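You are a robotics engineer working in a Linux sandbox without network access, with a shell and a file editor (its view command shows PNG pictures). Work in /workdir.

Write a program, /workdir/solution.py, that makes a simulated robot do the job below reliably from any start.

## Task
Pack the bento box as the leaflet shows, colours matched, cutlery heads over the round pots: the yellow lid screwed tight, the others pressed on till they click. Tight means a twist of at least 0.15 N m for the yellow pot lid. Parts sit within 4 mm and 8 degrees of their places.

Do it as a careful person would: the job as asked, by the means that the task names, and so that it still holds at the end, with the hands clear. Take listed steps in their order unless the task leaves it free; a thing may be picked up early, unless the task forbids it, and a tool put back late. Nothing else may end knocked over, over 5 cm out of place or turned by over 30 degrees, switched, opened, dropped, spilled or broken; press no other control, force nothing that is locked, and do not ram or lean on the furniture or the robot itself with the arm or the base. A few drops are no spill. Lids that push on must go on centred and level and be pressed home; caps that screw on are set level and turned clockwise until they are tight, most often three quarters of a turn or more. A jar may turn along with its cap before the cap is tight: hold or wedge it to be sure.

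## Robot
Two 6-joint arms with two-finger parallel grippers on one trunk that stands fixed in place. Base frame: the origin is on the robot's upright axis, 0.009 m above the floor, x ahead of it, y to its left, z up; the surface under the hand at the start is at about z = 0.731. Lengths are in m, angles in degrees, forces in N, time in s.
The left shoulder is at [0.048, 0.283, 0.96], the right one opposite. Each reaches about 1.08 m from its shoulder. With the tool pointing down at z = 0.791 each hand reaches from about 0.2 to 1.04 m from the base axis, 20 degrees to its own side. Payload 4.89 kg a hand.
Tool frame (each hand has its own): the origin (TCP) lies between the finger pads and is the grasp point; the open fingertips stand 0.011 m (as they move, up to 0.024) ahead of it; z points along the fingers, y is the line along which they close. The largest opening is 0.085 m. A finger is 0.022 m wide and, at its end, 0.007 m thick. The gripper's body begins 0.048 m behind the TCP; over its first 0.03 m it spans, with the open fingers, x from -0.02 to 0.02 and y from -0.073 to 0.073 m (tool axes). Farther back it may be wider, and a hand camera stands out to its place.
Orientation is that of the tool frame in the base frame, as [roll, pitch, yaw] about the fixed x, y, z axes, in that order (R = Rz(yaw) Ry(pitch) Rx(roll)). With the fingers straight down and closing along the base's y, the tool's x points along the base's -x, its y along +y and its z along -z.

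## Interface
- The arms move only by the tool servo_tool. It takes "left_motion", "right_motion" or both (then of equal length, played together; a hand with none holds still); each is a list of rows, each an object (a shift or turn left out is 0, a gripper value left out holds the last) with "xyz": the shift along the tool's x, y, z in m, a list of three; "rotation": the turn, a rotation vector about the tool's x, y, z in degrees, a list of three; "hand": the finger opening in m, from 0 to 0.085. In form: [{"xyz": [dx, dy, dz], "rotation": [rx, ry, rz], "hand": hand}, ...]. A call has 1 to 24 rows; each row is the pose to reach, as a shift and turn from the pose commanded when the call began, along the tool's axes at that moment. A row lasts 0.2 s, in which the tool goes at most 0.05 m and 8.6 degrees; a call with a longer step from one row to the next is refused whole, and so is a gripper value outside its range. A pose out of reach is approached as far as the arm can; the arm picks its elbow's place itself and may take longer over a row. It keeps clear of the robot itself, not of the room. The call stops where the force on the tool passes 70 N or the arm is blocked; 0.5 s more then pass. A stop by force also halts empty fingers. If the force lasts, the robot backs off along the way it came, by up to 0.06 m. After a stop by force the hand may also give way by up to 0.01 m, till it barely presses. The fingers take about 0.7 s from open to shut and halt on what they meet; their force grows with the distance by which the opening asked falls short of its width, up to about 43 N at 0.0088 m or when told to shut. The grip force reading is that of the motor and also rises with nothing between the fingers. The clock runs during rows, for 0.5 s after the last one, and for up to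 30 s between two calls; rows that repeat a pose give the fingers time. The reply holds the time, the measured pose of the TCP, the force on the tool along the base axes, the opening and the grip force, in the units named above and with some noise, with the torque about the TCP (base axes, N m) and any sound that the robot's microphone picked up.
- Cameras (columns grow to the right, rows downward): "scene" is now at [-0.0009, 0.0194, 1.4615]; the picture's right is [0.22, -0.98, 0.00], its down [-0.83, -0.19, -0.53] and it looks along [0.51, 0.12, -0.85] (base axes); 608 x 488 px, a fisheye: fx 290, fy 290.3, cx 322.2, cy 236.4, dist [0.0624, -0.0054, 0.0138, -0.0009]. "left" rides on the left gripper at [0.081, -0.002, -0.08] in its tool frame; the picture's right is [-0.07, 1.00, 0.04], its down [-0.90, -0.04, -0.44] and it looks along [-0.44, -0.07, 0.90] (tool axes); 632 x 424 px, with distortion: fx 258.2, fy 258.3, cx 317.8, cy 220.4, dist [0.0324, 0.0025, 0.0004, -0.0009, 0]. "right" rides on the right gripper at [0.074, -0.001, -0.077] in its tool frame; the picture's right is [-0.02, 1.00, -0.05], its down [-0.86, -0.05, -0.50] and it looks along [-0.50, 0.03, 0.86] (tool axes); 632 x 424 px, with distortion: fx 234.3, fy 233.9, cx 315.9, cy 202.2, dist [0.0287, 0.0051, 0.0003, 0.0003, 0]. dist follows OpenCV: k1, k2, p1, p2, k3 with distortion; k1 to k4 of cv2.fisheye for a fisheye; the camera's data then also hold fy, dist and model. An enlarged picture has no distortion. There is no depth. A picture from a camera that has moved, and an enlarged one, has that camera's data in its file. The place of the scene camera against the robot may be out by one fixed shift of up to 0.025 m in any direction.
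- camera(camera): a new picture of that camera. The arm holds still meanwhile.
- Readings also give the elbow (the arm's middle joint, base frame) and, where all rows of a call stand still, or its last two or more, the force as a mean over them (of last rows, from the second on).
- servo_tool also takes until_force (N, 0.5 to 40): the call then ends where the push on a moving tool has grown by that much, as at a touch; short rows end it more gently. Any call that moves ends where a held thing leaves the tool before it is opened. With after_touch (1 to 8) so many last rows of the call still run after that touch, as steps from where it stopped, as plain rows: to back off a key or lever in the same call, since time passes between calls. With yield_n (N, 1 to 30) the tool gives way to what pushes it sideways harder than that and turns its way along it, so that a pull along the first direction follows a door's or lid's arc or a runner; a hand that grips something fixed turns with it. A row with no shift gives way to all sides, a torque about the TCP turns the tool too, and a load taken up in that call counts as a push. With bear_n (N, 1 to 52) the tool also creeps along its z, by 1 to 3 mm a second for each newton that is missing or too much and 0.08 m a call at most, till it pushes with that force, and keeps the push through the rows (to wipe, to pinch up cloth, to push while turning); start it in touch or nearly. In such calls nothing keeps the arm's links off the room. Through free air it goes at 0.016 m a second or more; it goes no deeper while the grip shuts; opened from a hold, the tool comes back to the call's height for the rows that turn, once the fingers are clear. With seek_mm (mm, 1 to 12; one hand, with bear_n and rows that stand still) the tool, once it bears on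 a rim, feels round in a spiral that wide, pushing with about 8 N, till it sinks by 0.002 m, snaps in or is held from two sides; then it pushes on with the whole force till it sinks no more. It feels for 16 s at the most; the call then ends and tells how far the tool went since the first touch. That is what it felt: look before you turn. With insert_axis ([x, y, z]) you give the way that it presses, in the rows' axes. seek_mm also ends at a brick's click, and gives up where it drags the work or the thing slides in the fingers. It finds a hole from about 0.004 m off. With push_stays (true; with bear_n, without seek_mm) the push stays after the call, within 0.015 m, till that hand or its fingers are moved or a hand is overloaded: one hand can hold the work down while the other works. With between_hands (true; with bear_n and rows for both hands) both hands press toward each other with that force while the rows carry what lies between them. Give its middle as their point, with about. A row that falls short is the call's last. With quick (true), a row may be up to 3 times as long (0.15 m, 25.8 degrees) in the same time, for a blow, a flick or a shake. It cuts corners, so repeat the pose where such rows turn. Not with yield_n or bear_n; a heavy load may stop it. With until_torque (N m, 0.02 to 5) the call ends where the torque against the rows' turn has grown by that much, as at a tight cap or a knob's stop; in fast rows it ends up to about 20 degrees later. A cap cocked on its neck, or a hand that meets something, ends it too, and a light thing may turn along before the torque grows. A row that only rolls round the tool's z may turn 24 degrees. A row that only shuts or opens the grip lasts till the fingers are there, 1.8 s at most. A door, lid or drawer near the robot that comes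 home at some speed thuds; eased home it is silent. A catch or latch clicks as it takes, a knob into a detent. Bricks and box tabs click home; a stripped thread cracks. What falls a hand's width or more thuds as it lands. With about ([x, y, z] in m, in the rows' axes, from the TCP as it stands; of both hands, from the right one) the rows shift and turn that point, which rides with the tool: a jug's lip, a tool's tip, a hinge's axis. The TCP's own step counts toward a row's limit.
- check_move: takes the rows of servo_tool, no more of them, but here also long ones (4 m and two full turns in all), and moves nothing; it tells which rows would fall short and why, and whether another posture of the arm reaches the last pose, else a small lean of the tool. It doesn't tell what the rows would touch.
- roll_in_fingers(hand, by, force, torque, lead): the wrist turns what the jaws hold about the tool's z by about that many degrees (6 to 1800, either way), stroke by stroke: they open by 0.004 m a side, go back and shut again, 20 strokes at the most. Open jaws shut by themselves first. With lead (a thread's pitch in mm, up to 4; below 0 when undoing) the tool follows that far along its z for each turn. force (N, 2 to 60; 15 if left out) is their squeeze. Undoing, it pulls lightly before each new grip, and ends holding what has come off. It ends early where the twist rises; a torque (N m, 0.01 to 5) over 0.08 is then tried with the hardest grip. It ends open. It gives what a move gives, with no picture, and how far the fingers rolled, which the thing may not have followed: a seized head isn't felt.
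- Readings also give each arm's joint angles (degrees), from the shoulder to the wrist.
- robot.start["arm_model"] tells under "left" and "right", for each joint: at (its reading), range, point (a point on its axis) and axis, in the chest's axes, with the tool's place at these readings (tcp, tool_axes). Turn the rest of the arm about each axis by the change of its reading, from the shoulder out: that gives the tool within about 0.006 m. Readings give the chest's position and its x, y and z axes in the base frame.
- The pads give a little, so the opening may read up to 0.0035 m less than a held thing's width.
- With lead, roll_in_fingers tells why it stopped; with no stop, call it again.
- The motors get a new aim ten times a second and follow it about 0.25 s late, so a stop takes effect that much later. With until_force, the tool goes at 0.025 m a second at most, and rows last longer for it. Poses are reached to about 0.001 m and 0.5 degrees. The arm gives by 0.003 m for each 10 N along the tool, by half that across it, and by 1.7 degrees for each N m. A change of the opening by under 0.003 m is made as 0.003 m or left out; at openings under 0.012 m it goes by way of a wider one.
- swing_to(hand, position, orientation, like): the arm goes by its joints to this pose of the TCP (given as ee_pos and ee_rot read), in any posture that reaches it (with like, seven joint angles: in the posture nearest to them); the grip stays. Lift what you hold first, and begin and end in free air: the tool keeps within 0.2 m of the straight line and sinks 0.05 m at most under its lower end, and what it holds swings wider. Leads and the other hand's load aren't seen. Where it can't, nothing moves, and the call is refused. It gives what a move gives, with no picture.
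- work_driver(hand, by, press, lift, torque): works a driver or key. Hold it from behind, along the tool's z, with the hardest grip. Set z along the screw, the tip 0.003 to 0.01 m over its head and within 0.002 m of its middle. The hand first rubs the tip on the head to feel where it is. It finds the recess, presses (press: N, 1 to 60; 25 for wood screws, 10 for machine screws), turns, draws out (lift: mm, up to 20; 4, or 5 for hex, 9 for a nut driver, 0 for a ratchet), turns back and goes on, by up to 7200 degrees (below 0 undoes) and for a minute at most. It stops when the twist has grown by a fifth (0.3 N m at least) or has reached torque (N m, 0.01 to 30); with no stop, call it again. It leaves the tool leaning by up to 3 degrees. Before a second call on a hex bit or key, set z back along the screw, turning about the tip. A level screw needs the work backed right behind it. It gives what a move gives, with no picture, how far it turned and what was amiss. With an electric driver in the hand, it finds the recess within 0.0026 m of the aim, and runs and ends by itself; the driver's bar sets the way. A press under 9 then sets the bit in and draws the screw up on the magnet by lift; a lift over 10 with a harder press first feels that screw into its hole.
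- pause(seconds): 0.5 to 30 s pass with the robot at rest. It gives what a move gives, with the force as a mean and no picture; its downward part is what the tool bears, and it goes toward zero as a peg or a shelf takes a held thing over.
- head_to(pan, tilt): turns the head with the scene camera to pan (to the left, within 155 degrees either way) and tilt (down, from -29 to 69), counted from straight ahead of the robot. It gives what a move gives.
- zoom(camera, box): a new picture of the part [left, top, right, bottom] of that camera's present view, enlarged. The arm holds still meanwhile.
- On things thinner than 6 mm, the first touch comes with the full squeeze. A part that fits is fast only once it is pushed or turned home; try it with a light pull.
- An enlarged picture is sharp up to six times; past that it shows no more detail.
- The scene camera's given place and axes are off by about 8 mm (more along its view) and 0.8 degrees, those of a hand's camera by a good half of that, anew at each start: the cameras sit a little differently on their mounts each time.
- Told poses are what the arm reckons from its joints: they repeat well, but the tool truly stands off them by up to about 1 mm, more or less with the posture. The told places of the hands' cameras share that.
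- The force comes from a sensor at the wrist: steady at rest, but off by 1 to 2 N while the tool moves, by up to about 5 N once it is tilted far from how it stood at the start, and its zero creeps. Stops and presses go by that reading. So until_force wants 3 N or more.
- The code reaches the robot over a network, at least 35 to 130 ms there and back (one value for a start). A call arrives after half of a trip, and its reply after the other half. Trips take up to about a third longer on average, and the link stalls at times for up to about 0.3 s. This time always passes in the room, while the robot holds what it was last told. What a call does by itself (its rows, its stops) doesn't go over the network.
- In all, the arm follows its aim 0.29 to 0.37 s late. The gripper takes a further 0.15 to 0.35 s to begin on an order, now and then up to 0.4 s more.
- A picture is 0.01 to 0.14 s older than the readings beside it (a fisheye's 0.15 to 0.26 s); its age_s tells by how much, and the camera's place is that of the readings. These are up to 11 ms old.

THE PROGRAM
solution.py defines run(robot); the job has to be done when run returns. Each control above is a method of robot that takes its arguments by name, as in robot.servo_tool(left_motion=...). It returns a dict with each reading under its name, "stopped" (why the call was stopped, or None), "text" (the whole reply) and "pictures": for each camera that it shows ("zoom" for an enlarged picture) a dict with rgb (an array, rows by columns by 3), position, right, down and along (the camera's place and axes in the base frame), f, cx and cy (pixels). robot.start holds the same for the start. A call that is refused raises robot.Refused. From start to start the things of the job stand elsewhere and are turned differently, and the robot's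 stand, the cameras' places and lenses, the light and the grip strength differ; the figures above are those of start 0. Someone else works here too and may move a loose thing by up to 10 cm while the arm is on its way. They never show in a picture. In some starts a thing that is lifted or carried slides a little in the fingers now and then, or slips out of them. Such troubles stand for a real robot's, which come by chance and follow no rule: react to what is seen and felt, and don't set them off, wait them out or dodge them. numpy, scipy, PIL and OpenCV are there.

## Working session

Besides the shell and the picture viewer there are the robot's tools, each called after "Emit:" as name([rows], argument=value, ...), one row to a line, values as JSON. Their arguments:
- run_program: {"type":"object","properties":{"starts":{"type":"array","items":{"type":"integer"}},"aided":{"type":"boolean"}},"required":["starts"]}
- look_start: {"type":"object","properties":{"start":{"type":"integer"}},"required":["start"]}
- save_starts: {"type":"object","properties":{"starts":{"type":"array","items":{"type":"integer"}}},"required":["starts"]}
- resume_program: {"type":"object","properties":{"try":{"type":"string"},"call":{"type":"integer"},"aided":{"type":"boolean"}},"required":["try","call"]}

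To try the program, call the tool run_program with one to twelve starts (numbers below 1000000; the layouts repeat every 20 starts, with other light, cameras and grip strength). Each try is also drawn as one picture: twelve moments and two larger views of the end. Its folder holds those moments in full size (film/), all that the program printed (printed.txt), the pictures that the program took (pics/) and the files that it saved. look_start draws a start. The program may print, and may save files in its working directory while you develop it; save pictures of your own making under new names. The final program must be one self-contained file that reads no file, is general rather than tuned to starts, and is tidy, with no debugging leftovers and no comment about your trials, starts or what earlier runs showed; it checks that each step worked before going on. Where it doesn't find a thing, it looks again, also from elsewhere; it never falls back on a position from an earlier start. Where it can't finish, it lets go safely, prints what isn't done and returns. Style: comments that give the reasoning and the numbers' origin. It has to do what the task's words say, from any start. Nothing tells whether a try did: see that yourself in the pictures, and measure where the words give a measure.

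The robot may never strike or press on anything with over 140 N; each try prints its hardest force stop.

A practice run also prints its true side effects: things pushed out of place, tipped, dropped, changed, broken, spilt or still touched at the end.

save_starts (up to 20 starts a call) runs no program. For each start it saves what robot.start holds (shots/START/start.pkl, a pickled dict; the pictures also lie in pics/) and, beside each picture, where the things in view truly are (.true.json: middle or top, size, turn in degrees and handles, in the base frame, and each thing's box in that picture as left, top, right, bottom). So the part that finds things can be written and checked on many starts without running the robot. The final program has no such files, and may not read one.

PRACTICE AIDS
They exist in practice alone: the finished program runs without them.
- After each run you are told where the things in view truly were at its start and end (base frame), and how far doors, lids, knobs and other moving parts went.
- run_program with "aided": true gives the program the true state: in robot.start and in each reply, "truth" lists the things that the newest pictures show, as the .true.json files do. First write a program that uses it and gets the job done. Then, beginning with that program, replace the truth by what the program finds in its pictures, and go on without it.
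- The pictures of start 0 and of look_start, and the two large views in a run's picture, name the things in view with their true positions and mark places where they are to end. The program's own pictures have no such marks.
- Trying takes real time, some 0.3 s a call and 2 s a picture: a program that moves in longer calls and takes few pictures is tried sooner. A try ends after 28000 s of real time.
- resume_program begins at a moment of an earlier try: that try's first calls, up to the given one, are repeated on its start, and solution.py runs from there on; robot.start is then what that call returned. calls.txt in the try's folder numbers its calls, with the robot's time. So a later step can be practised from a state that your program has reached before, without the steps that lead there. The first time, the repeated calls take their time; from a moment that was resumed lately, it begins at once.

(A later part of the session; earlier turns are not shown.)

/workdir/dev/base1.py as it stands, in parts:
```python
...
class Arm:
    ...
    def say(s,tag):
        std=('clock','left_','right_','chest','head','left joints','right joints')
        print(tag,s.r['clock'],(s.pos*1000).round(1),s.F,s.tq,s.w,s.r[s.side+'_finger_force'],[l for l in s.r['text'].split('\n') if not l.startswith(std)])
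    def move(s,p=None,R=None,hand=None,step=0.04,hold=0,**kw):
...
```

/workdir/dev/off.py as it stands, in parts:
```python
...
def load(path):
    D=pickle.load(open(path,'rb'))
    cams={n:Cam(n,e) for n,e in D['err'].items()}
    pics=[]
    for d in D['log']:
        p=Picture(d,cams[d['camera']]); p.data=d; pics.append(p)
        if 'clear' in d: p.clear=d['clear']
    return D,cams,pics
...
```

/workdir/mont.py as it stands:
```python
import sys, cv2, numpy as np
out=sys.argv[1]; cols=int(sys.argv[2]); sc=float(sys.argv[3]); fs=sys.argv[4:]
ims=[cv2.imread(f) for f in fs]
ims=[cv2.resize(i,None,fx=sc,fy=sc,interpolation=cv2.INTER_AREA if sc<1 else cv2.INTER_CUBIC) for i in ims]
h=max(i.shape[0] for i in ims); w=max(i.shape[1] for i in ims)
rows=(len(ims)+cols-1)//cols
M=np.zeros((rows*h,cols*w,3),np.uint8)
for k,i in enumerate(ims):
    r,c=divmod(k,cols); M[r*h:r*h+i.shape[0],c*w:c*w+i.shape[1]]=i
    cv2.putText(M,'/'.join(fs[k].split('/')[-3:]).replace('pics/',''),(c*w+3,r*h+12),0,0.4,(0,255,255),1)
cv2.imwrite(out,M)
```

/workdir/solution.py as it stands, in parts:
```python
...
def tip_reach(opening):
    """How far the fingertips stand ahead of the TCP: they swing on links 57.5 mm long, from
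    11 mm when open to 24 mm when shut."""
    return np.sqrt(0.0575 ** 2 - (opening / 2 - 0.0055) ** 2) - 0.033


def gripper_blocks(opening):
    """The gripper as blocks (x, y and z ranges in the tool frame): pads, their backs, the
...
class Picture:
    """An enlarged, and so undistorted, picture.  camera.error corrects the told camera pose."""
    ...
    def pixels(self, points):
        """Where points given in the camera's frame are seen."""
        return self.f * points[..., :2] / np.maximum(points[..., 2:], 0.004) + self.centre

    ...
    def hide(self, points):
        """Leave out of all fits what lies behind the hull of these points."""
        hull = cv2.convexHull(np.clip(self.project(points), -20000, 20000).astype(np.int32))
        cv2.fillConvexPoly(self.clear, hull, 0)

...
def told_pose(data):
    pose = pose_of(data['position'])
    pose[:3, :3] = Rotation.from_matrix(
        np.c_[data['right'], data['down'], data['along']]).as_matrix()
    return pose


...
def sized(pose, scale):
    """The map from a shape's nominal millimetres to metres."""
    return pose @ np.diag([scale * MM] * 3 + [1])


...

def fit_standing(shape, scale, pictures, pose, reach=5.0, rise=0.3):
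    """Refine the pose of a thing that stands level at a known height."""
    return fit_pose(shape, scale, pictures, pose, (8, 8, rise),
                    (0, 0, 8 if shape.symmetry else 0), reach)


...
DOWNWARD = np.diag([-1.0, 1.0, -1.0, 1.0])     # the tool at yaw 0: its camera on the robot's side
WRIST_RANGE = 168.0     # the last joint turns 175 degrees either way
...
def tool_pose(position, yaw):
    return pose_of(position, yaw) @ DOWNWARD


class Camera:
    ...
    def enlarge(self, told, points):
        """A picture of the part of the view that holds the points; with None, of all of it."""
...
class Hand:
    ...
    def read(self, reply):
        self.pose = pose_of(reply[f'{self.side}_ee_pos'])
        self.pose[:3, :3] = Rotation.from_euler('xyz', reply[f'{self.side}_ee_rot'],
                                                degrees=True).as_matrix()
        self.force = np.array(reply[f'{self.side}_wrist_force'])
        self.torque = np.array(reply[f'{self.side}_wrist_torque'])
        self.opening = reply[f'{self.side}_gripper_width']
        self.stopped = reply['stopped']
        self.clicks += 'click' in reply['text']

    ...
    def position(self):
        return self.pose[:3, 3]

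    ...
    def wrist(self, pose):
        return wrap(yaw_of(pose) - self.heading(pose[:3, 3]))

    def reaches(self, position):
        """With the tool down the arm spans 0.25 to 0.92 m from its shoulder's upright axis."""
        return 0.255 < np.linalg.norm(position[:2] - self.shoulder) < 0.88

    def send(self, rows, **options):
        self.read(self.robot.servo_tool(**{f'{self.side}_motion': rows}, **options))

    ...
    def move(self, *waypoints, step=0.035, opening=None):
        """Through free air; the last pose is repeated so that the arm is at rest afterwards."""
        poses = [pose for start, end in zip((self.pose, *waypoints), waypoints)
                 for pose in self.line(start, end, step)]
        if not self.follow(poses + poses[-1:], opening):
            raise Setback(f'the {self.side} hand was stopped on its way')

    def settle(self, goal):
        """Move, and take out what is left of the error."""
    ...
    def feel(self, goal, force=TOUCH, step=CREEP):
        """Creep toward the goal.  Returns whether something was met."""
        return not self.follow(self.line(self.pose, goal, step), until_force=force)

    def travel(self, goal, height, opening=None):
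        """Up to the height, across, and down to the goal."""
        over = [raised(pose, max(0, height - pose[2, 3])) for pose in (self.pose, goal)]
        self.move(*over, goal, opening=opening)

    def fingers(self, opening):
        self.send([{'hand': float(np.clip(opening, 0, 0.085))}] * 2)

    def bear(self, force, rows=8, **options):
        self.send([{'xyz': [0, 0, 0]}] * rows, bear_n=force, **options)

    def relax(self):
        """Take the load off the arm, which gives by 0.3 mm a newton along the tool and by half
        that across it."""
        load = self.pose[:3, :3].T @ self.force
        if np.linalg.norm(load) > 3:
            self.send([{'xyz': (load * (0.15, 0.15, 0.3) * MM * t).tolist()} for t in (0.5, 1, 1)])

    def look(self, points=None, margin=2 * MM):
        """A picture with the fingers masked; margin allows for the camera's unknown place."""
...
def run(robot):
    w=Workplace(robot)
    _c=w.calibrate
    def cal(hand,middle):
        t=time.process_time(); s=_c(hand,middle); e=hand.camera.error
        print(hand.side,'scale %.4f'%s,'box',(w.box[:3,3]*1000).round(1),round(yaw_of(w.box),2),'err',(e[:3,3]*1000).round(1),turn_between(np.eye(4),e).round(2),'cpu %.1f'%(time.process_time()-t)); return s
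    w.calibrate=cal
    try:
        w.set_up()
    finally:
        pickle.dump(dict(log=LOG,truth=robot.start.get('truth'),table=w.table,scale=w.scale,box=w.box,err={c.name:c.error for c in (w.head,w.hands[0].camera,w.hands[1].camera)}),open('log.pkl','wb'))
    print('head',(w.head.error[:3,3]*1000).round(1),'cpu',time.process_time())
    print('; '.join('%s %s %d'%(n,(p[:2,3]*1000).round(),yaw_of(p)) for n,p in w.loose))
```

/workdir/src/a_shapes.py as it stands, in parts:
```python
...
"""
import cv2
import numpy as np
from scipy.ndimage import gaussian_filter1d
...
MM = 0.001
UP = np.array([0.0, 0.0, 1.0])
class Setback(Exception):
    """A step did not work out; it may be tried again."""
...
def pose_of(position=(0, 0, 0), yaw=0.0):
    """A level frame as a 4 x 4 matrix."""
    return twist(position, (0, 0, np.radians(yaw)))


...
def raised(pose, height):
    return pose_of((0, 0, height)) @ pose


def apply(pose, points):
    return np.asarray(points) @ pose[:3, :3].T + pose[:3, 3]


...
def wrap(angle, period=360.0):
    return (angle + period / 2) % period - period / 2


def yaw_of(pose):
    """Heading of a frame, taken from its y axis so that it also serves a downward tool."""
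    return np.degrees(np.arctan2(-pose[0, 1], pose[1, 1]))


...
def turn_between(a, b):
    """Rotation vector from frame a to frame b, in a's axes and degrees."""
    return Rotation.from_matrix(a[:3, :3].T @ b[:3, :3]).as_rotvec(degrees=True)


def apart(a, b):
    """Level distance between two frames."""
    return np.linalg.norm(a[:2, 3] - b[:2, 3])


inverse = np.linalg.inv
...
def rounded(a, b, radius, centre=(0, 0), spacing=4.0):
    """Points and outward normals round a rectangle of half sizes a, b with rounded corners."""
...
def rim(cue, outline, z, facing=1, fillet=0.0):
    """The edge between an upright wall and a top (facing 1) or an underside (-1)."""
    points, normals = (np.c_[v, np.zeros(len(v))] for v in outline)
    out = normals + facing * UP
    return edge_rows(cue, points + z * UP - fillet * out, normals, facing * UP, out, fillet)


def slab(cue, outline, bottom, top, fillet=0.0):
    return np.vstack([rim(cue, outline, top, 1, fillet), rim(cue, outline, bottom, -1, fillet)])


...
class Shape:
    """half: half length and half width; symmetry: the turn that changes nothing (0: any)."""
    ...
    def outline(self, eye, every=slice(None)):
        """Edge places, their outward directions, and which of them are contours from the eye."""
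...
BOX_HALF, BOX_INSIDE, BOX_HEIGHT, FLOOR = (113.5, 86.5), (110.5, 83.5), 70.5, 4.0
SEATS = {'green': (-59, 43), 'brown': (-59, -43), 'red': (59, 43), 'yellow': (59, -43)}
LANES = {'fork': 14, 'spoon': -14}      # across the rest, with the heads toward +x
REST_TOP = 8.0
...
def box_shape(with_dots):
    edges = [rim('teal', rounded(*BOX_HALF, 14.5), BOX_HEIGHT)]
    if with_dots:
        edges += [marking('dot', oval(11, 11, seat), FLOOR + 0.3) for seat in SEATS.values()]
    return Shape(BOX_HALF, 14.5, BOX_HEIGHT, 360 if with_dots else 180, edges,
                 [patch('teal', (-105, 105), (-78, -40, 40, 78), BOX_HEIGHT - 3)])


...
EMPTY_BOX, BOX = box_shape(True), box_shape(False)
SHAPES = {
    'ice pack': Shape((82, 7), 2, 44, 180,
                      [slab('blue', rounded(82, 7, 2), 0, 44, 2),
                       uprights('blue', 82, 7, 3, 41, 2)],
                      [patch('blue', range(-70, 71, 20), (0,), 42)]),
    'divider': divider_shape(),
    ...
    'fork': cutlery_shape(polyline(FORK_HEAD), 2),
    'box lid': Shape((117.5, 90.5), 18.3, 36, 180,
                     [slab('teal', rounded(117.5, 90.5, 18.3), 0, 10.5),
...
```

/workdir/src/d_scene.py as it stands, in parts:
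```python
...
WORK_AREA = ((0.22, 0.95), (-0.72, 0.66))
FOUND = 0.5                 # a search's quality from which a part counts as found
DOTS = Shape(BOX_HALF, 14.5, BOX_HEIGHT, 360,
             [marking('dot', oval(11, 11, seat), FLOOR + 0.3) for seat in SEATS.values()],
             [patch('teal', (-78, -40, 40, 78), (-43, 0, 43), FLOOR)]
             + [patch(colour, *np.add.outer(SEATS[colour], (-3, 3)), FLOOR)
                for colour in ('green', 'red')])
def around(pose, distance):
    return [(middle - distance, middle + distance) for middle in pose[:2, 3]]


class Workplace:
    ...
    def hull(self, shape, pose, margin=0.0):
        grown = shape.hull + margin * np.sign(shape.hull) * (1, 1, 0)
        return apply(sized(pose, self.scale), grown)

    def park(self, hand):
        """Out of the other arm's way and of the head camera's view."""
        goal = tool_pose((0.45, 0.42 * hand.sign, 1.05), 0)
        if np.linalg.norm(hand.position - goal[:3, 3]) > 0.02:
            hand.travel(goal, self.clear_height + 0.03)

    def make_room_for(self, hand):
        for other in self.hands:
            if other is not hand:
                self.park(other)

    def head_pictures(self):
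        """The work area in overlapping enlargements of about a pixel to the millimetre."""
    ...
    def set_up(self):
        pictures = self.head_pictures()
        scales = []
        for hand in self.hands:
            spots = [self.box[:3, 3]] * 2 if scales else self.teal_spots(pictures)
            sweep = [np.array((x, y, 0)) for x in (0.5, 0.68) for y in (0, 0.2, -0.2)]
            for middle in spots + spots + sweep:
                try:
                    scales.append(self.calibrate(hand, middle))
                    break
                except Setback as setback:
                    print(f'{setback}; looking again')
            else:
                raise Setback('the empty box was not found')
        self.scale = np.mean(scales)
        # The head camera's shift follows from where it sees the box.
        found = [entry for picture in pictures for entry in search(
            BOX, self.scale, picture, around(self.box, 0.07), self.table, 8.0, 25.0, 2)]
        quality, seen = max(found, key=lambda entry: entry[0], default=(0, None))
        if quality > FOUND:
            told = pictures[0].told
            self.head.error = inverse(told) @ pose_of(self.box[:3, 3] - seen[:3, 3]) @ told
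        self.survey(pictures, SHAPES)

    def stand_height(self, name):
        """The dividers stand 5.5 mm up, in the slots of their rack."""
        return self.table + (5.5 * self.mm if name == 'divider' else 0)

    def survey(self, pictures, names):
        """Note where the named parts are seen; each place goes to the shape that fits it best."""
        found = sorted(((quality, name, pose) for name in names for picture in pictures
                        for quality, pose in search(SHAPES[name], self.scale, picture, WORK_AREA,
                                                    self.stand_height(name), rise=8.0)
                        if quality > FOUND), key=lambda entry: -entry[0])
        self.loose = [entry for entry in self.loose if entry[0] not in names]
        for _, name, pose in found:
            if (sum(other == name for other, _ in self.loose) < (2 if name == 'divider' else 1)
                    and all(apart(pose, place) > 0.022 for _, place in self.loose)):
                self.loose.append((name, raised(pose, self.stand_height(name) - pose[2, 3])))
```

```bash
cd /workdir && python3 - <<'E'
p='src/a_shapes.py'; s=open(p).read()
s=s.replace("edges = [rim('teal', rounded(*BOX_HALF, 14.5), BOX_HEIGHT)]","edges = [slab('teal', rounded(*BOX_HALF, 14.5), 0, BOX_HEIGHT)]")
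s=s.replace("Shape((117.5, 90.5), 18.3, 36, 180,","Shape((117.5, 90.5), 18.3, 11, 180,")
open(p,'w').write(s)
p='src/d_scene.py'; s=open(p).read()
i=s.index("        # The head camera's shift follows"); j=s.index("    def stand_height")
s=s[:i]+'''        pictures = self.head_pictures()
        self.calibrate_head()
        self.survey(pictures, SHAPES)

    def calibrate_head(self):
        """The head camera's shift follows from where it sees the box."""
        told = told_pose(self.head.lens)
        picture = self.head.enlarge(told, self.hull(BOX, self.box, 60))
        for quality, seen in search(BOX, self.scale, picture, around(self.box, 0.07), self.table,
                                    step=8.0, rise=15.0)[:1]:
            if quality > FOUND:
                self.head.error = inverse(told) @ pose_of(self.box[:3, 3] - seen[:3, 3]) @ told

'''+s[j:]
s=s.replace("                        if quality > FOUND), key","                        if quality > LIKELY), key")
s=s.replace("FOUND = 0.5                 # a search's quality from which a part counts as found\n","FOUND = 0.5                 # a search's quality from which a part counts as found\nLIKELY = 0.4                # ... and from which it is worth a close look\n")
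open(p,'w').write(s)
E
cat > src/e_job.py <<'E'


# ----------------------------------------------------------------------------------- the job

LID_OF = {'lettuce tub': 'green', 'mince tub': 'brown', 'salsa pot': 'red', 'dressing pot': 'yellow'}
STEPS = [['ice pack'], ['divider', 'divider'], list(LID_OF),
         [f'{colour} lid' for colour in LID_OF.values()],
         ['cutlery rest'], ['spoon', 'fork'], ['box lid']]
RACK = Shape((38, 11), 2, 22, 180, [rim('warm', rounded(38, 11, 2), 22)], [])
KNUCKLE = 0.036     # the knuckles, 38 mm above the fingertips, have to stay over the box's rim


class Part:
    """How a part is taken and where it goes, in nominal millimetres.

    width, tip: its width between the pads, and the fingertips' height over its underside.
    along: the places along it where it may be taken, the best first.
    on, places: what it goes on, and its places (x, y, z, yaw) in that thing's frame.
    entry: the height over its place at which it meets its guides.
    aside: how far the tool stands off (m, its x and y) so that the part does not hide its place.
    """

    def __init__(self, width, tip, along, on, places, entry, aside=(0, 0)):
        self.width, self.tip, self.along = width, tip, along
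        self.on, self.places, self.entry, self.aside = on, places, entry, aside


PARTS = {
    'ice pack': Part(24, 24, (0,), 'box', [(0, 0, FLOOR, 90)], 68),
    'divider': Part(4, 26, (0, -12, 12), 'box', [(x, 0, FLOOR, 0) for x in (-58.7, 58.7)], 68),
    'cutlery rest': Part(54, 2, (0, -15, 15, -30, 30), 'box', [(0, 0, FLOOR + 44, 0)], 24),
    'box lid': Part(16, 19, (0,), 'box', [(0, 0, 64, 0)], 8, (0, 0.045)),
}
for piece, lane in LANES.items():       # taken between the rest's posts
    PARTS[piece] = Part(12, 2.5, (-10, -25, -40), 'cutlery rest', [(0, lane, REST_TOP, 0)], 7)
for container, hue in LID_OF.items():
    # Round things go in with the fingers along the box, where there is the most room.
    oblong = SHAPES[container].symmetry > 0
    PARTS[container] = Part(2 * SHAPES[container].half[1], 26, (0, -8, 8) if oblong else (0,), 'box',
                            [(*SEATS[hue], FLOOR, 0 if oblong else 90)], 6)
    PARTS[f'{hue} lid'] = Part(2 * SHAPES[f'{hue} lid'].half[1], 5 if oblong else 3.5,
                               PARTS[container].along, container, [(0, 0, 30, 0)], 9, (-0.045, 0))


class Packer(Workplace):
    def __init__(self, robot):
        super().__init__(robot)
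        self.to_do = [list(step) for step in STEPS]
        self.packed = {}        # name: pose in the box's frame
        self.racks = []

    def in_frame(self, x, y, z, yaw=0.0):
        return pose_of(np.multiply((x, y, z), self.mm), yaw)

    def place_of(self, name):
        """Where the next part of this name belongs, in the box's frame."""
        part = PARTS[name]
        place = self.in_frame(*part.places[self.to_do[0].count(name) - 1])
        return place if part.on == 'box' else self.packed[part.on] @ place

    # ------------------------------------------------------------------------------- taking

    def room(self, tool, opening, pose):
        """The gap between the gripper and all that stands round the part at pose."""
        things = [(SHAPES[name], place) for name, place in self.loose if apart(place, pose) > 0.015]
        things += [(BOX, self.box)] + [(RACK, place) for place in self.racks]
        x, y, z = apply(inverse(tool), np.vstack([self.hull(*thing) for thing in things])).T
        # Heights are known better than places, so a gap overhead counts threefold.
        return min(np.max([xs[0] - x, x - xs[1], ys[0] - y, y - ys[1], 3 * (z - zs[1])], 0).min()
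                   for xs, ys, zs in gripper_blocks(opening))

    def best_grasp(self, name, pose):
        """(merit, hand, tool pose, opening) of the grasp with the most room."""
        part, shape = PARTS[name], SHAPES[name]
        width = part.width * self.mm
        tip = part.tip * self.mm
        if name in LID_OF:
            tip = max(tip, (BOX_HEIGHT - FLOOR) * self.mm - KNUCKLE)
        hand = max(self.hands, key=lambda h: (h.reaches(pose[:3, 3]), h.sign * pose[1, 3]))
        grasps = []
        for rank, along in enumerate(part.along):
            for turn in range(0, 360, 180 if shape.symmetry else 15):
                grip = tool_pose((along * self.mm, 0, tip + tip_reach(width)), turn)
                tools = [pose @ grip]
                if shape.symmetry == 360:
                    tools.append(self.box @ self.place_of(name) @ grip)
                strain = sum(abs(hand.wrist(tool)) > WRIST_RANGE for tool in tools)
                for play in (0.012, 0.007) if width > 0.01 else (0.012,):
                    # A camera on the robot's side stays clear of the leaflet.
                    merit = (min(self.room(tools[0], width + play, pose), 0.005) + 0.3 * play
                             - rank * MM - 2 * MM * (yaw_of(tools[0]) / 180) ** 2 - strain)
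                    grasps.append((merit, hand, tools[0], width + play))
        return max(grasps, key=lambda grasp: grasp[0])

    def recognise(self, picture, names, pose, distance):
        """The best match among the named parts near a pose, as (name, pose), or None."""
        found = [(quality, name, place) for name in sorted(set(names))
                 for quality, place in search(SHAPES[name], self.scale, picture,
                                              around(pose, distance), self.stand_height(name))]
        quality, name, place = max(found, key=lambda entry: entry[0], default=(0, None, None))
        return (name, place) if quality > FOUND else None

    def note(self, name, pose, instead_of):
        self.loose = [entry for entry in self.loose
                      if entry[1] is not instead_of and apart(entry[1], pose) > 0.015]
        self.loose.append((name, pose))

    def approach(self):
        """Bring a hand over one of this step's parts, and follow the part until it is seen to lie
        still right under the fingers.  Returns its name, its pose and the grasp."""
        wanted = self.to_do[0]
        if not any(name in wanted for name, _ in self.loose):
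            self.survey(self.head_pictures(), [name for step in self.to_do for name in step])
        options = [entry for entry in self.loose if entry[0] in wanted]
        if not options:
            raise Setback(f'no {wanted[0]} is to be seen')
        name, pose = max(options, key=lambda entry: self.best_grasp(*entry)[0])
        grasp = self.best_grasp(name, pose)
        for near in (False, True, True, True):
            _, hand, tool, opening = grasp
            self.make_room_for(hand)
            height = self.clear_height + (0 if near else 0.04)
            hand.travel(raised(tool, height - tool[2, 3]), height, opening=0.085)
            seen = (self.recognise(hand.look(self.hull(SHAPES[name], pose, 25)), wanted, pose, 0.016)
                    or self.recognise(hand.look(), wanted, pose, 0.13))
            if seen is None:
                self.loose = [entry for entry in self.loose if entry[1] is not pose]
                raise Setback(f'the {name} is not where it was seen')
            self.note(*seen, instead_of=pose)
            still = near and apart(seen[1], pose) < 3 * MM
            name, pose = seen
            grasp = self.best_grasp(name, pose)
            if still and grasp[1] is hand:
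                return name, pose, grasp
        raise Setback(f'the {name} does not lie still')

    def take(self):
        """Pick up one of this step's parts.  Returns the hand, the name and the pose in the hand."""
        name, pose, (_, hand, tool, opening) = self.approach()
        width = PARTS[name].width * self.mm
        hand.move(raised(tool, self.clear_height - tool[2, 3]), opening=opening)
        if hand.feel(raised(tool, 4 * MM), step=5 * MM) or hand.feel(tool):
            raise Setback(f'the fingers met something on the way to the {name}')
        hand.fingers(width - (0.004 if name in LID_OF else 0.012))
        if not -4.5 * MM < hand.opening - width < 2 * MM or hand.opening < 0.5 * MM:
            hand.fingers(opening)
            raise Setback(f'the fingers did not close on the {name}')
        if not SHAPES[name].symmetry:
            pose = pose_of(pose[:3, 3], yaw_of(tool))
        if name == 'divider':
            self.racks.append(raised(pose, self.table - pose[2, 3]))
        self.loose = [entry for entry in self.loose if apart(entry[1], pose) > 0.015]
        held = inverse(hand.pose) @ pose
        hand.move(raised(hand.pose, 0.02), step=0.006)
        hand.move(raised(hand.pose, self.carry_height - (hand.pose @ held)[2, 3]), step=0.015)
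        return hand, name, held

    # ------------------------------------------------------------------------------ placing

    @property
    def carry_height(self):
        """Height of a carried part's underside: low, in case it should fall."""
        return self.table + BOX_HEIGHT * self.mm + 0.012

    def goal_for(self, hand, name, held, like=None):
        """The tool pose that puts the held part in its place; of equal ones, the nearest to the
        yaw 'like', else the one with the camera on the robot's side."""
        turns = (0,) if SHAPES[name].symmetry == 360 else (0, 180)
        goals = [self.box @ self.place_of(name) @ pose_of(yaw=turn) @ inverse(held) for turn in turns]
        return min(goals, key=lambda goal: (abs(hand.wrist(goal)) > WRIST_RANGE,
                                            abs(wrap(yaw_of(goal) - (like or 0)))))

    def find_box(self, picture):
        pose, support = fit_standing(BOX, self.scale, [picture], self.box)
        if support < 0.6:
            found = search(BOX, self.scale, picture, around(self.box, 0.12), self.table, step=6.0)
            support, pose = found[0] if found else (0, None)
        if support < 0.5:
            raise Setback('the box is not where it was')
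        self.box = pose_of((*pose[:2, 3], self.table),
                           yaw_of(self.box) + wrap(yaw_of(pose) - yaw_of(self.box), 180))

    def sight_held(self, hand, name, held):
        """The part's pose in the hand.  It can slide and swivel between the pads, but hardly move
        across them."""
        shape = SHAPES[name]
        picture = hand.look(self.hull(shape, hand.pose @ held, 12))
        pose, support = fit_pose(shape, self.scale, [picture], hand.pose @ held, (3, 1, 1.5),
                                 (1, 3, 1 if shape.symmetry else 0), pivot=hand.pose)
        if support < FOUND:
            raise Setback(f'the {name} is not seen in the fingers')
        return inverse(hand.pose) @ pose

    def sight(self, hand, name, held):
        """From over the rim, measure the held part, the box and what the part goes on."""
        part = PARTS[name]
        goal = self.goal_for(hand, name, held)
        hover = raised(goal, self.carry_height - (goal @ held)[2, 3])
        hand.travel(hover @ pose_of((*part.aside, 0)), hover[2, 3])
        held = self.sight_held(hand, name, held)
        cover = self.hull(SHAPES[name], hand.pose @ held, 2)
        picture = hand.look(self.hull(BOX, self.box, 15))
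        picture.hide(cover)
        self.find_box(picture)
        if part.on != 'box':
            base, pose = SHAPES[part.on], self.box @ self.packed[part.on]
            picture = hand.look(self.hull(base, pose, 12))
            picture.hide(cover)
            pose, support = fit_pose(base, self.scale, [picture], pose, (1, 1, 0),
                                     (0, 0, 1 if base.symmetry else 0), 3.0)
            if support > LIKELY:
                self.packed[part.on] = inverse(self.box) @ pose
        return held

    def set_in(self, hand, name, held):
        """Lower the part into its place, until it stands.  Returns how high it stayed."""
        part = PARTS[name]
        slack = 6.0 * MM if name.endswith('lid') else 2.0 * MM
        for attempt in range(3):
            held = self.sight(hand, name, held)
            goal = self.goal_for(hand, name, held, yaw_of(hand.pose))
            if name == 'yellow lid':
                spin = WRIST_RANGE - 3 - hand.wrist(goal)
                goal = goal @ held @ pose_of(yaw=spin) @ inverse(held)
            hover = raised(goal, self.carry_height - (goal @ held)[2, 3])
            hand.settle(hover)
            if not hand.feel(raised(goal, part.entry * self.mm + 3 * MM), step=4 * MM):
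                hand.feel(raised(goal, -3 * MM), step=1.5 * MM)
            short = hand.position[2] - goal[2, 3]
            if short < slack:
                return held, goal
            hand.move(hover, step=0.008)
        raise Setback(f'the {name} does not go in')

    def let_go(self, hand, name):
        width = PARTS[name].width * self.mm
        hand.relax()
        hand.fingers(max(width + 0.003, 0.014))
        hand.move(raised(hand.pose, 0.015), step=0.004)
        hand.move(raised(hand.pose, max(0.02, self.clear_height - hand.position[2])), step=0.015)

    def press_home(self, hand, name):
        """Press on the lid's middle with the shut fingers until it clicks."""
        pose = self.box @ self.place_of(name)
        top = 35 if name == 'box lid' else SHAPES[name].height
        goal = tool_pose(pose[:3, 3] + (top * self.mm + tip_reach(0.014)) * UP, yaw_of(hand.pose))
        hand.move(raised(goal, hand.position[2] - goal[2, 3]), opening=0.0 if name == 'box lid' else 0.014)
        hand.fingers(0.0 if name == 'box lid' else 0.014)
        hand.feel(raised(goal, 0.012), step=5 * MM)
        hand.feel(raised(goal, -0.004), step=1.5 * MM)
        clicks = hand.clicks
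        for force in (15, 30, 50):
            hand.bear(force)
            if hand.clicks > clicks:
                break
        hand.move(raised(hand.pose, max(0.03, self.clear_height - hand.position[2])), step=0.015)

    def screw_on(self, hand, held):
        hand.bear(10)
        for _ in range(12):
            left = hand.wrist(hand.pose) + WRIST_RANGE
            if left < 5:
                break
            hand.send([{'rotation': [0, 0, t * min(left, 30) / 6]} for t in range(1, 7)],
                      bear_n=25, until_torque=0.25)
            if hand.stopped:
                break

    def inspect(self, hand, name):
        """Check in a picture that the part is in its place, and note its exact pose."""
        shape, place = SHAPES[name], self.place_of(name)
        over = pose_of((*(self.box @ place)[:2, 3], self.clear_height + 0.04), yaw_of(hand.pose))
        hand.travel(over @ pose_of((0.03, 0, 0)) @ DOWNWARD, self.clear_height, opening=0.085)
        if name != 'box lid':
            self.find_box(hand.look(self.hull(BOX, self.box, 15)))
        picture = hand.look(self.hull(shape, self.box @ place, 12))
        pose, support = fit_pose(shape, self.scale, [picture], self.box @ place, (2, 2, 2),
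                                 (2, 2, 2 if shape.symmetry else 0), 3.0)
        pose, support = fit_pose(shape, self.scale, [picture], self.box @ place, (2, 2, 0),
                                 (0, 0, 2 if shape.symmetry else 0), 3.0)
        self.packed[name] = inverse(self.box) @ pose

    def pack_one(self):
        hand, name, held = self.take()
        held, goal = self.set_in(hand, name, held)
        if name == 'yellow lid':
            self.screw_on(hand, held)
        self.let_go(hand, name)
        if name.endswith('lid') and name != 'yellow lid':
            self.press_home(hand, name)
        self.inspect(hand, name)
        self.to_do[0].remove(name)
        self.to_do = [step for step in self.to_do if step]

    def pack(self):
        setbacks = 0
        while self.to_do:
            try:
                self.pack_one()
            except Setback as setback:
                print(setback)
                setbacks += 1
                if 'was seen' not in str(setback) or setbacks > 3:
                    raise
E
cat > dev/tail.py <<'E'


# ------------------------------------------------------------------ development wrapper
import pickle, time, os, traceback, json
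CFG=json.load(open('/workdir/dev/cfg.json'))
DET=open('detail.txt','w')
def det(*a): print(*a,file=DET,flush=True)
def f1(v,n=1): return '['+' '.join('%.*f'%(n,x) for x in np.ravel(v))+']'
class Spy:
    def __init__(s,robot): s.r=robot; s.n=0; s.start=robot.start; s.Refused=robot.Refused; s.truth=None
    def __getattr__(s,name):
        if name.startswith('__'): raise AttributeError(name)
        def call(**kw):
            rep=getattr(s.r,name)(**kw); s.n+=1
            if rep.get('truth'): s.truth=rep['truth']
            if name=='servo_tool':
                side='left' if 'left_motion' in kw else 'right'; rows=kw[side+'_motion']
                import inspect as I
                who='<'.join(f.function for f in I.stack(0)[2:7] if f.function not in ('follow','pack_one','pack','run','w'))
                extra=[l for l in rep['text'].split('\n') if not l.startswith(('clock','left_','right_','chest','head pan'))]
                det(s.n,side[0],who,len(rows),{k:v for k,v in kw.items() if 'motion' not in k} or '','p',f1(np.array(rep[side+'_ee_pos'])*1000),f1(rep[side+'_ee_rot']),'F',f1(rep[side+'_wrist_force']),'T',f1(rep[side+'_wrist_torque'],2),'w %.1f/%.0f'%(rep[side+'_gripper_width']*1000,rep[side+'_finger_force']),' | '.join(extra)[:CFG.get('txt',200)])
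            return rep
        return call
SPY=None; PICS=[]
_pi=Picture.__init__
def pi(self,data,camera):
    _pi(self,data,camera); self.n=SPY.n; self.data=data; self.fits=[]; self.truth=SPY.truth; PICS.append(self)
    flush(6)
Picture.__init__=pi
def flush(keep):
    os.makedirs('dbg',exist_ok=True)
    while len(PICS)>keep:
        p=PICS.pop(0)
        im=p.data['rgb'].copy(); im[p.clear==0]=im[p.clear==0]*0.7+30
        best={}
        for name,shape,scale,pose,sup in p.fits:
            if sup>=best.get(name,(0,0,0,0.3))[3]: best[name]=(shape,scale,pose,sup)
        for k,(name,(shape,scale,pose,sup)) in enumerate(best.items()):
            T=inverse(p.pose)@sized(pose,scale); pts,ac,c=shape.outline(inverse(T)[:3,3])
            for u,v in p.pixels(apply(T,pts[c])):
                if abs(u)<5000 and abs(v)<5000: cv2.circle(im,(int(u*16),int(v*16)),18,(255,0,255),-1,cv2.LINE_AA,4)
            cv2.putText(im,'%s %.2f'%(name,sup),(3,30+14*k),0,0.45,(255,255,0),1)
        cv2.imwrite('dbg/%03d.jpg'%p.n,im[...,::-1])
        pickle.dump(dict(data=p.data,clear=np.packbits(p.clear),camera=p.camera.name,err=p.camera.error,truth=p.truth,fits=[(n,sc,po,su) for n,sh,sc,po,su in p.fits]),open('dbg/%03d.pkl'%p.n,'wb'))
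_fp=fit_pose
def fit_pose(shape,scale,pictures,pose,shift,turn,*a,**k):
    r=_fp(shape,scale,pictures,pose,shift,turn,*a,**k)
    name=next((n for n,s in list(SHAPES.items())+[('box',BOX)] if s is shape),getattr(shape,'name','other'))
    for p in pictures: p.fits.append((name,shape,scale,r[0],r[1]))
    import sys
    f=sys._getframe(1); who=f.f_code.co_name
    if who=='fit_standing': who=f.f_back.f_code.co_name
    if who!='search':
        d=inverse(pose)@r[0]
        det('   ',pictures[0].n,'fit',who,name,'%.2f'%r[1],'d',f1(d[:3,3]*1000),f1(turn_between(pose,r[0])),'at',f1(r[0][:3,3]*1000),'%.1f'%yaw_of(r[0]))
    return r
_se=search
def search(shape,scale,picture,*a,**k):
    r=_se(shape,scale,picture,*a,**k)
    if picture.camera.name!='scene' and shape is not DOTS and r and r[0][0]>0.3:
        det('   ',picture.n,'search',next((n for n,s in SHAPES.items() if s is shape),'other'),f1([q for q,_ in r],2),f1(r[0][1][:3,3]*1000),'%.1f'%yaw_of(r[0][1]))
    return r
def wrapm(cls,name,fn):
    o=getattr(cls,name)
    def w(self,*a,**k):
        r=o(self,*a,**k); fn(self,r,*a); return r
    setattr(cls,name,w)
def state(w):
    os.makedirs('state',exist_ok=True)
    d={k:v for k,v in w.__dict__.items() if k not in('robot','hands','head')}
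    pickle.dump(dict(d=d,start=SPY.start,err=[c.error for c in (w.head,w.hands[0].camera,w.hands[1].camera)]),open('state/%d.pkl'%SPY.n,'wb'))
wrapm(Packer,'approach',lambda w,r:det('== approach',r[0],f1(r[1][:3,3]*1000),'%.1f'%yaw_of(r[1]),'merit %.1f'%(r[2][0]*1000),'room %.1f'%(1000*w.room(r[2][2],r[2][3],r[1]))))
wrapm(Packer,'set_in',lambda w,r,hand,name,held:det('== set_in',name,'short %.1f'%(1000*(hand.position[2]-r[1][2,3]))))
def done(w,r): state(w); det('==== state',SPY.n,'left',w.to_do[:1],'cpu %.0f'%time.process_time())
wrapm(Packer,'pack_one',done); wrapm(Packer,'set_up',done)
def run(robot):
    global SPY
    SPY=Spy(robot)
    resumed=robot.start.get('clock',1)>0
    if resumed:
        S=pickle.load(open(CFG['state'],'rb')); SPY.start=S['start']; n0=int(os.path.basename(CFG['state'])[:-4])
    w=Packer(SPY)
    try:
        if resumed:
            w.__dict__.update(S['d'])
            for c,e in zip((w.head,w.hands[0].camera,w.hands[1].camera),S['err']): c.error=e
            SPY.n=n0; rep=SPY.pause(seconds=0.5)
            for h in w.hands: h.read(rep)
        else:
            w.set_up()
            det('scale %.4f table %.4f'%(w.scale,w.table),'; '.join('%s %s %d'%(n,f1(p[:2,3]*1000,0),yaw_of(p)) for n,p in w.loose))
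        if CFG.get('exec'): exec(open(CFG['exec']).read(),dict(globals(),w=w))
        else: w.pack()
        for h in w.hands: w.park(h)
    except Exception:
        print(traceback.format_exc()[-700:])
    finally:
        flush(0); print('left:',w.to_do,'calls',SPY.n,'cpu %.0f'%time.process_time())
E
echo '{}' > dev/cfg.json
cat > dev/build.sh <<'E'
cd /workdir && cat src/[a-e]_*.py dev/tail.py > solution.py && python3 -m py_compile solution.py
E
sh dev/build.sh
```

```text
(no output)
```

Emit:
run_program(starts=[0], aided=true)

```text
start 0: the program ran to its end; ended at 109 s after 48 calls; force stops 0; side effects: bento case is still touched; picture: runs/008_start0/film.png
truly, at the start (base frame, m): bento box middle [0.504, 0.025, 0.769], turned -91.0 degrees; ice pack middle [0.371, -0.044, 0.754], turned 178.0 degrees; divider middle [0.541, -0.193, 0.76], turned 81.0 degrees; divider middle [0.578, -0.199, 0.76], turned 81.0 degrees; lettuce tub middle [0.671, -0.272, 0.751], turned 143.0 degrees; mince tub middle [0.34, -0.192, 0.751], turned -157.0 degrees; salsa pot middle [0.396, -0.312, 0.751], turned -88.0 degrees; dressing pot middle [0.668, -0.004, 0.751], turned 33.0 degrees; travel fork middle [0.345, 0.497, 0.736], turned -89.0 degrees; travel spoon middle [0.428, 0.261, 0.736], turned -77.0 degrees; cutlery rest middle [0.558, 0.434, 0.739], turned -11.0 degrees; green tub lid middle [0.474, -0.16, 0.737], turned -109.0 degrees; brown tub lid middle [0.717, -0.443, 0.737], turned 179.0 degrees; red pot lid middle [0.502, -0.358, 0.737], turned -173.0 degrees; yellow pot lid middle [0.54, -0.463, 0.737], turned -97.0 degrees; bento lid middle [0.598, 0.269, 0.75], turned 3.0 degrees
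truly, at the end (base frame, m): bento box middle [0.504, 0.025, 0.769], turned -91.0 degrees; ice pack middle [0.333, 0.019, 0.754], turned 179.0 degrees; divider middle [0.541, -0.193, 0.76], turned 81.0 degrees; divider middle [0.578, -0.199, 0.76], turned 81.0 degrees; lettuce tub middle [0.671, -0.272, 0.751], turned 143.0 degrees; mince tub middle [0.34, -0.192, 0.751], turned -157.0 degrees; salsa pot middle [0.396, -0.312, 0.751], turned -88.0 degrees; dressing pot middle [0.668, -0.004, 0.751], turned 33.0 degrees; travel fork middle [0.345, 0.497, 0.736], turned -89.0 degrees; travel spoon middle [0.428, 0.261, 0.736], turned -77.0 degrees; cutlery rest middle [0.558, 0.434, 0.739], turned -11.0 degrees; green tub lid middle [0.474, -0.16, 0.737], turned -109.0 degrees; brown tub lid middle [0.717, -0.443, 0.737], turned 179.0 degrees; red pot lid middle [0.502, -0.358, 0.737], turned -173.0 degrees; yellow pot lid middle [0.54, -0.463, 0.737], turned -97.0 degrees; bento lid middle [0.598, 0.269, 0.75], turned 3.0 degrees
the fingers met something on the way to the ice pack
Traceback (most recent call last):
  File "solution.py", line 1309, in run
    else: w.pack()
          ~~~~~~^^
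  File "solution.py", line 1211, in pack
    self.pack_one()
    ~~~~~~~~~~~~~^^
  File "solution.py", line 1282, in w
    r=o(self,*a,**k); fn(self,r,*a); return r
  File "solution.py", line 1196, in pack_one
    hand, name, held = self.take()
                       ~~~~~~~~~^^
  File "solution.py", line 1055, in take
    raise Setback(f'the fingers met something on the way to the {name}')
<run_path>.Setback: the fingers met something on the way to the ice pack

left: [['ice pack'], ['divider', 'divider'], ['lettuce tub', 'mince tub', 'salsa pot', 'dressing pot'], ['green lid', 'brown lid', 'red lid', 'yellow lid'], ['cutlery rest'], ['spoon', 'fork'], ['box lid']] calls 48 cpu 14
```

```bash
cd /workdir && tail -22 runs/008_start0/detail.txt | cut -c1-420; ls runs/008_start0/dbg | tail; python3 mont.py tmp/a.png 3 0.8 runs/008_start0/dbg/04[1-9].jpg
```

```text
20 l move<touch_floor<calibrate<set_up 4  p [503.1 25.2 851.1] [-179.9 -0.2 179.3] F [-0.1 0.0 -0.5] T [0.01 -0.01 0.00] w 30.0/0 left joints allow a turn about the tool's z of: [200.0, -140.0]
21 l move<travel<park<make_room_for 16  p [449.2 420.3 1049.2] [179.9 0.1 -179.8] F [0.1 -0.2 -0.4] T [0.03 -0.02 -0.01] w 30.0/0 left joints allow a turn about the tool's z of: [150.0, -190.0]
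22 r move<travel<spot_dots<calibrate 17  p [512.1 24.9 970.7] [-180.0 0.0 180.0] F [0.1 -0.2 0.0] T [0.02 0.03 0.02] w 85.1/0 right joints allow a turn about the tool's z of: [140.0, -200.0]
24 r move<travel<spot_dots<calibrate 6  p [511.6 105.8 931.5] [-180.0 0.0 180.0] F [-0.2 -0.2 -0.4] T [0.01 -0.04 0.01] w 85.1/0 right joints allow a turn about the tool's z of: [130.0, -210.0]
26 r move<travel<spot_dots<calibrate 8  p [507.8 -47.1 930.8] [179.9 0.1 180.0] F [-0.6 0.3 0.0] T [-0.05 -0.08 0.00] w 85.1/0 right joints allow a turn about the tool's z of: [140.0, -200.0]
28 r move<travel<spot_dots<calibrate 18  p [494.7 8.2 920.2] [-180.0 0.3 80.0] F [-0.3 0.2 -0.5] T [-0.04 -0.04 0.02] w 85.1/0 right joints allow a turn about the tool's z of: [40.0, -300.0]
30 r move<travel<spot_dots<calibrate 18  p [513.5 30.1 871.0] [179.9 -0.2 180.0] F [-0.7 -0.3 0.4] T [0.04 -0.10 0.02] w 85.1/0 right joints allow a turn about the tool's z of: [140.0, -200.0]
32 r move<travel<spot_dots<calibrate 18  p [499.9 35.7 920.9] [-179.9 0.2 -79.9] F [-0.7 0.3 -0.6] T [-0.04 -0.10 0.01] w 85.1/0 right joints allow a turn about the tool's z of: [240.0, -100.0]
34 r move<travel<touch_floor<calibrate 20  p [503.3 24.3 770.0] [-180.0 0.0 179.2] F [-0.2 -0.1 0.3] T [0.02 -0.01 0.02] w 30.0/0 right joints allow a turn about the tool's z of: [140.0, -200.0]
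35 r feel<touch_floor<calibrate<set_up 24 {'until_force': 3.0} p [503.3 24.7 759.0] [-180.0 0.0 179.2] F [0.1 -1.0 0.3] T [0.13 0.00 0.02] w 30.0/0 right joints allow a turn about the tool's z of: [140.0, -200.0] | stopped in row 11 (right hand): the force on the tool changed by as much as was asked; the commanded pose now lies on the row's line,
36 r move<touch_floor<calibrate<set_up 4  p [503.2 24.6 849.5] [-180.0 0.0 179.1] F [-0.1 -0.5 -0.9] T [0.06 -0.01 0.01] w 30.0/0 right joints allow a turn about the tool's z of: [140.0, -200.0]
37 r move<travel<park<head_pictures 17  p [451.3 -420.1 1050.5] [-179.7 0.2 -179.9] F [-0.3 0.6 -0.3] T [-0.09 -0.01 -0.02] w 30.0/0 right joints allow a turn about the tool's z of: [190.0, -150.0]
==== state 41 left [['ice pack']] cpu 14
scale 1.0459 table 0.7311 divider [542 -193] 81; mince tub [339 -193] 22; brown lid [717 -441] 0; lettuce tub [672 -271] 143; green lid [474 -160] 71; red lid [509 -362] 0; divider [579 -199] 81; spoon [426 260] -77; yellow lid [550 -470] 0; cutlery rest [559 437] -10; box lid [606 274] 3; salsa pot [395 -311] 0; dressing pot [661 -2] 0; ice pack [370 -44] 88; fork [344 501] -88
42 r move<travel<approach 16  p [369.4 -44.1 891.2] [179.9 0.2 -91.3] F [-0.2 -0.8 -0.4] T [0.10 -0.05 0.02] w 85.1/0 right joints allow a turn about the tool's z of: [230.0, -120.0]
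    43 search ice pack [0.84 0.65] [370.6 -43.9 730.9] 88.3
44 r move<travel<approach 5  p [370.7 -43.4 849.9] [179.9 0.2 -91.4] F [-0.8 -0.1 -0.1] T [0.01 -0.09 0.02] w 85.1/0 right joints allow a turn about the tool's z of: [220.0, -120.0]
    45 search ice pack [0.87 0.64] [370.6 -43.9 730.9] 88.3
== approach ice pack [370.6 -43.9 730.9] 88.3 merit -9.0 room -10.6
46 r move<take 2  p [370.8 -43.4 850.0] [-179.9 -0.2 -91.9] F [-0.8 -0.1 -0.2] T [0.02 -0.11 0.02] w 31.9/0 right joints allow a turn about the tool's z of: [220.0, -120.0]
47 r feel<take 14 {'until_force': 4.0} p [370.4 -44.6 785.1] [-179.7 -0.2 -91.9] F [-0.8 -0.6 3.2] T [0.01 -0.15 0.02] w 31.9/0 right joints allow a turn about the tool's z of: [230.0, -120.0]
48 r feel<take 3 {'until_force': 4.0} p [370.4 -44.5 785.2] [-179.9 0.0 -91.6] F [-1.1 -0.3 0.6] T [0.03 -0.08 0.02] w 31.6/0 right joints allow a turn about the tool's z of: [230.0, -120.0] | stopped in row 3 (right hand): the force on the tool changed by as much as was asked; the commanded pose now lies on the row's line, 
039.jpg
039.pkl
040.jpg
040.pkl
041.jpg
041.pkl
043.jpg
043.pkl
045.jpg
045.pkl
```

View /workdir/tmp/a.png

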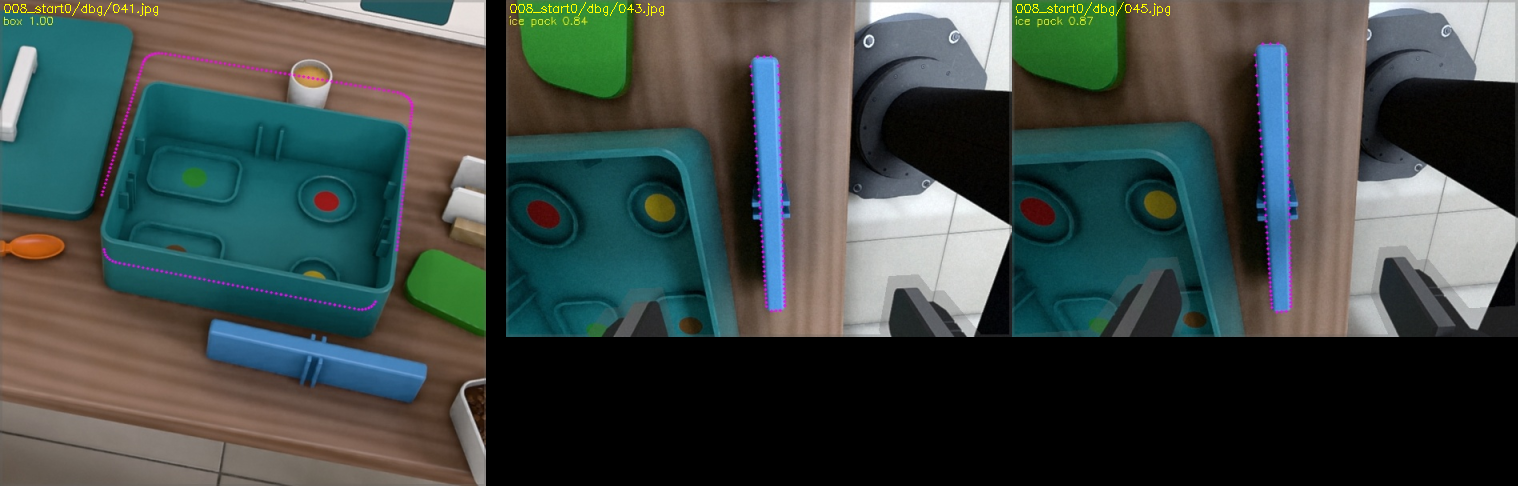

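```bash
cd /workdir && python3 - <<'E'
p='src/e_job.py'; s=open(p).read()
i=s.index("        tip = part.tip * self.mm\n"); j=s.index("    def recognise")
s=s[:i]+'''        over_rim = self.table + BOX_HEIGHT * self.mm - KNUCKLE - pose[2, 3]
        tips = [part.tip * self.mm]
        if name in LID_OF:
            tips = [max(tips[0], over_rim - FLOOR * self.mm)]
        tips.append(np.clip(over_rim, tips[0], (shape.height - 5) * self.mm))
        hand = max(self.hands, key=lambda h: (h.reaches(pose[:3, 3]), h.sign * pose[1, 3]))
        grasps = []
        for along, tip, turn in product(part.along, tips,
                                        range(0, 360, 180 if shape.symmetry else 15)):
            grip = tool_pose((along * self.mm, 0, tip + tip_reach(width)), turn)
            tools = [pose @ grip]
            if shape.symmetry == 360:
                tools.append(self.box @ self.place_of(name) @ grip)
            # A camera on the robot's side stays clear of the leaflet.
            cost = (MM * (part.along.index(along) + tips.index(tip))
                    + 2 * MM * (yaw_of(tools[0]) / 180) ** 2
                    + sum(abs(hand.wrist(tool)) > WRIST_RANGE for tool in tools))
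            for play in (0.012, 0.007) if width > 0.01 else (0.012,):
                merit = min(self.room(tools[0], width + play, pose), 0.005) + 0.3 * play - cost
                grasps.append((merit, hand, tools[0], width + play))
        return max(grasps, key=lambda grasp: grasp[0])

'''+s[j:]
s=s.replace('''        if hand.feel(raised(tool, 4 * MM), step=5 * MM) or hand.feel(tool):
            raise Setback(f'the fingers met something on the way to the {name}')
''','''        top = pose[2, 3] + (35 if name == 'box lid' else SHAPES[name].height) * self.mm
        met = hand.feel(raised(tool, top + tip_reach(opening) + 4 * MM - tool[2, 3]), step=5 * MM)
        seen, support = fit_standing(SHAPES[name], self.scale,
                                     [hand.look(self.hull(SHAPES[name], pose, 12))], pose)
        if support < LIKELY or apart(seen, pose) > 2.5 * MM:
            raise Setback(f'the {name} is no longer where it was seen')
        if met or hand.feel(tool, step=3 * MM):
            raise Setback(f'the fingers met something on the way to the {name}')
''')
open(p,'w').write(s)
p='src/a_shapes.py'; s=open(p).read()
s=s.replace('"""\nimport cv2','"""\nfrom itertools import product\n\nimport cv2')
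open(p,'w').write(s)
p='dev/tail.py'; s=open(p).read()
s=s.replace("('clock','left_','right_','chest','head pan')","('clock','left_','right_','chest','head pan','left joints','right joints')")
s=s.replace("' | '.join(extra)[:CFG.get('txt',200)]","' | '.join(l[:18] if 'as much as was asked' in l else l[:CFG.get('txt',200)] for l in extra)")
open(p,'w').write(s)
E
sh dev/build.sh; echo '{"state":"/workdir/runs/008_start0/state/41.pkl"}' > dev/cfg.json
```

```text
(no output)
```

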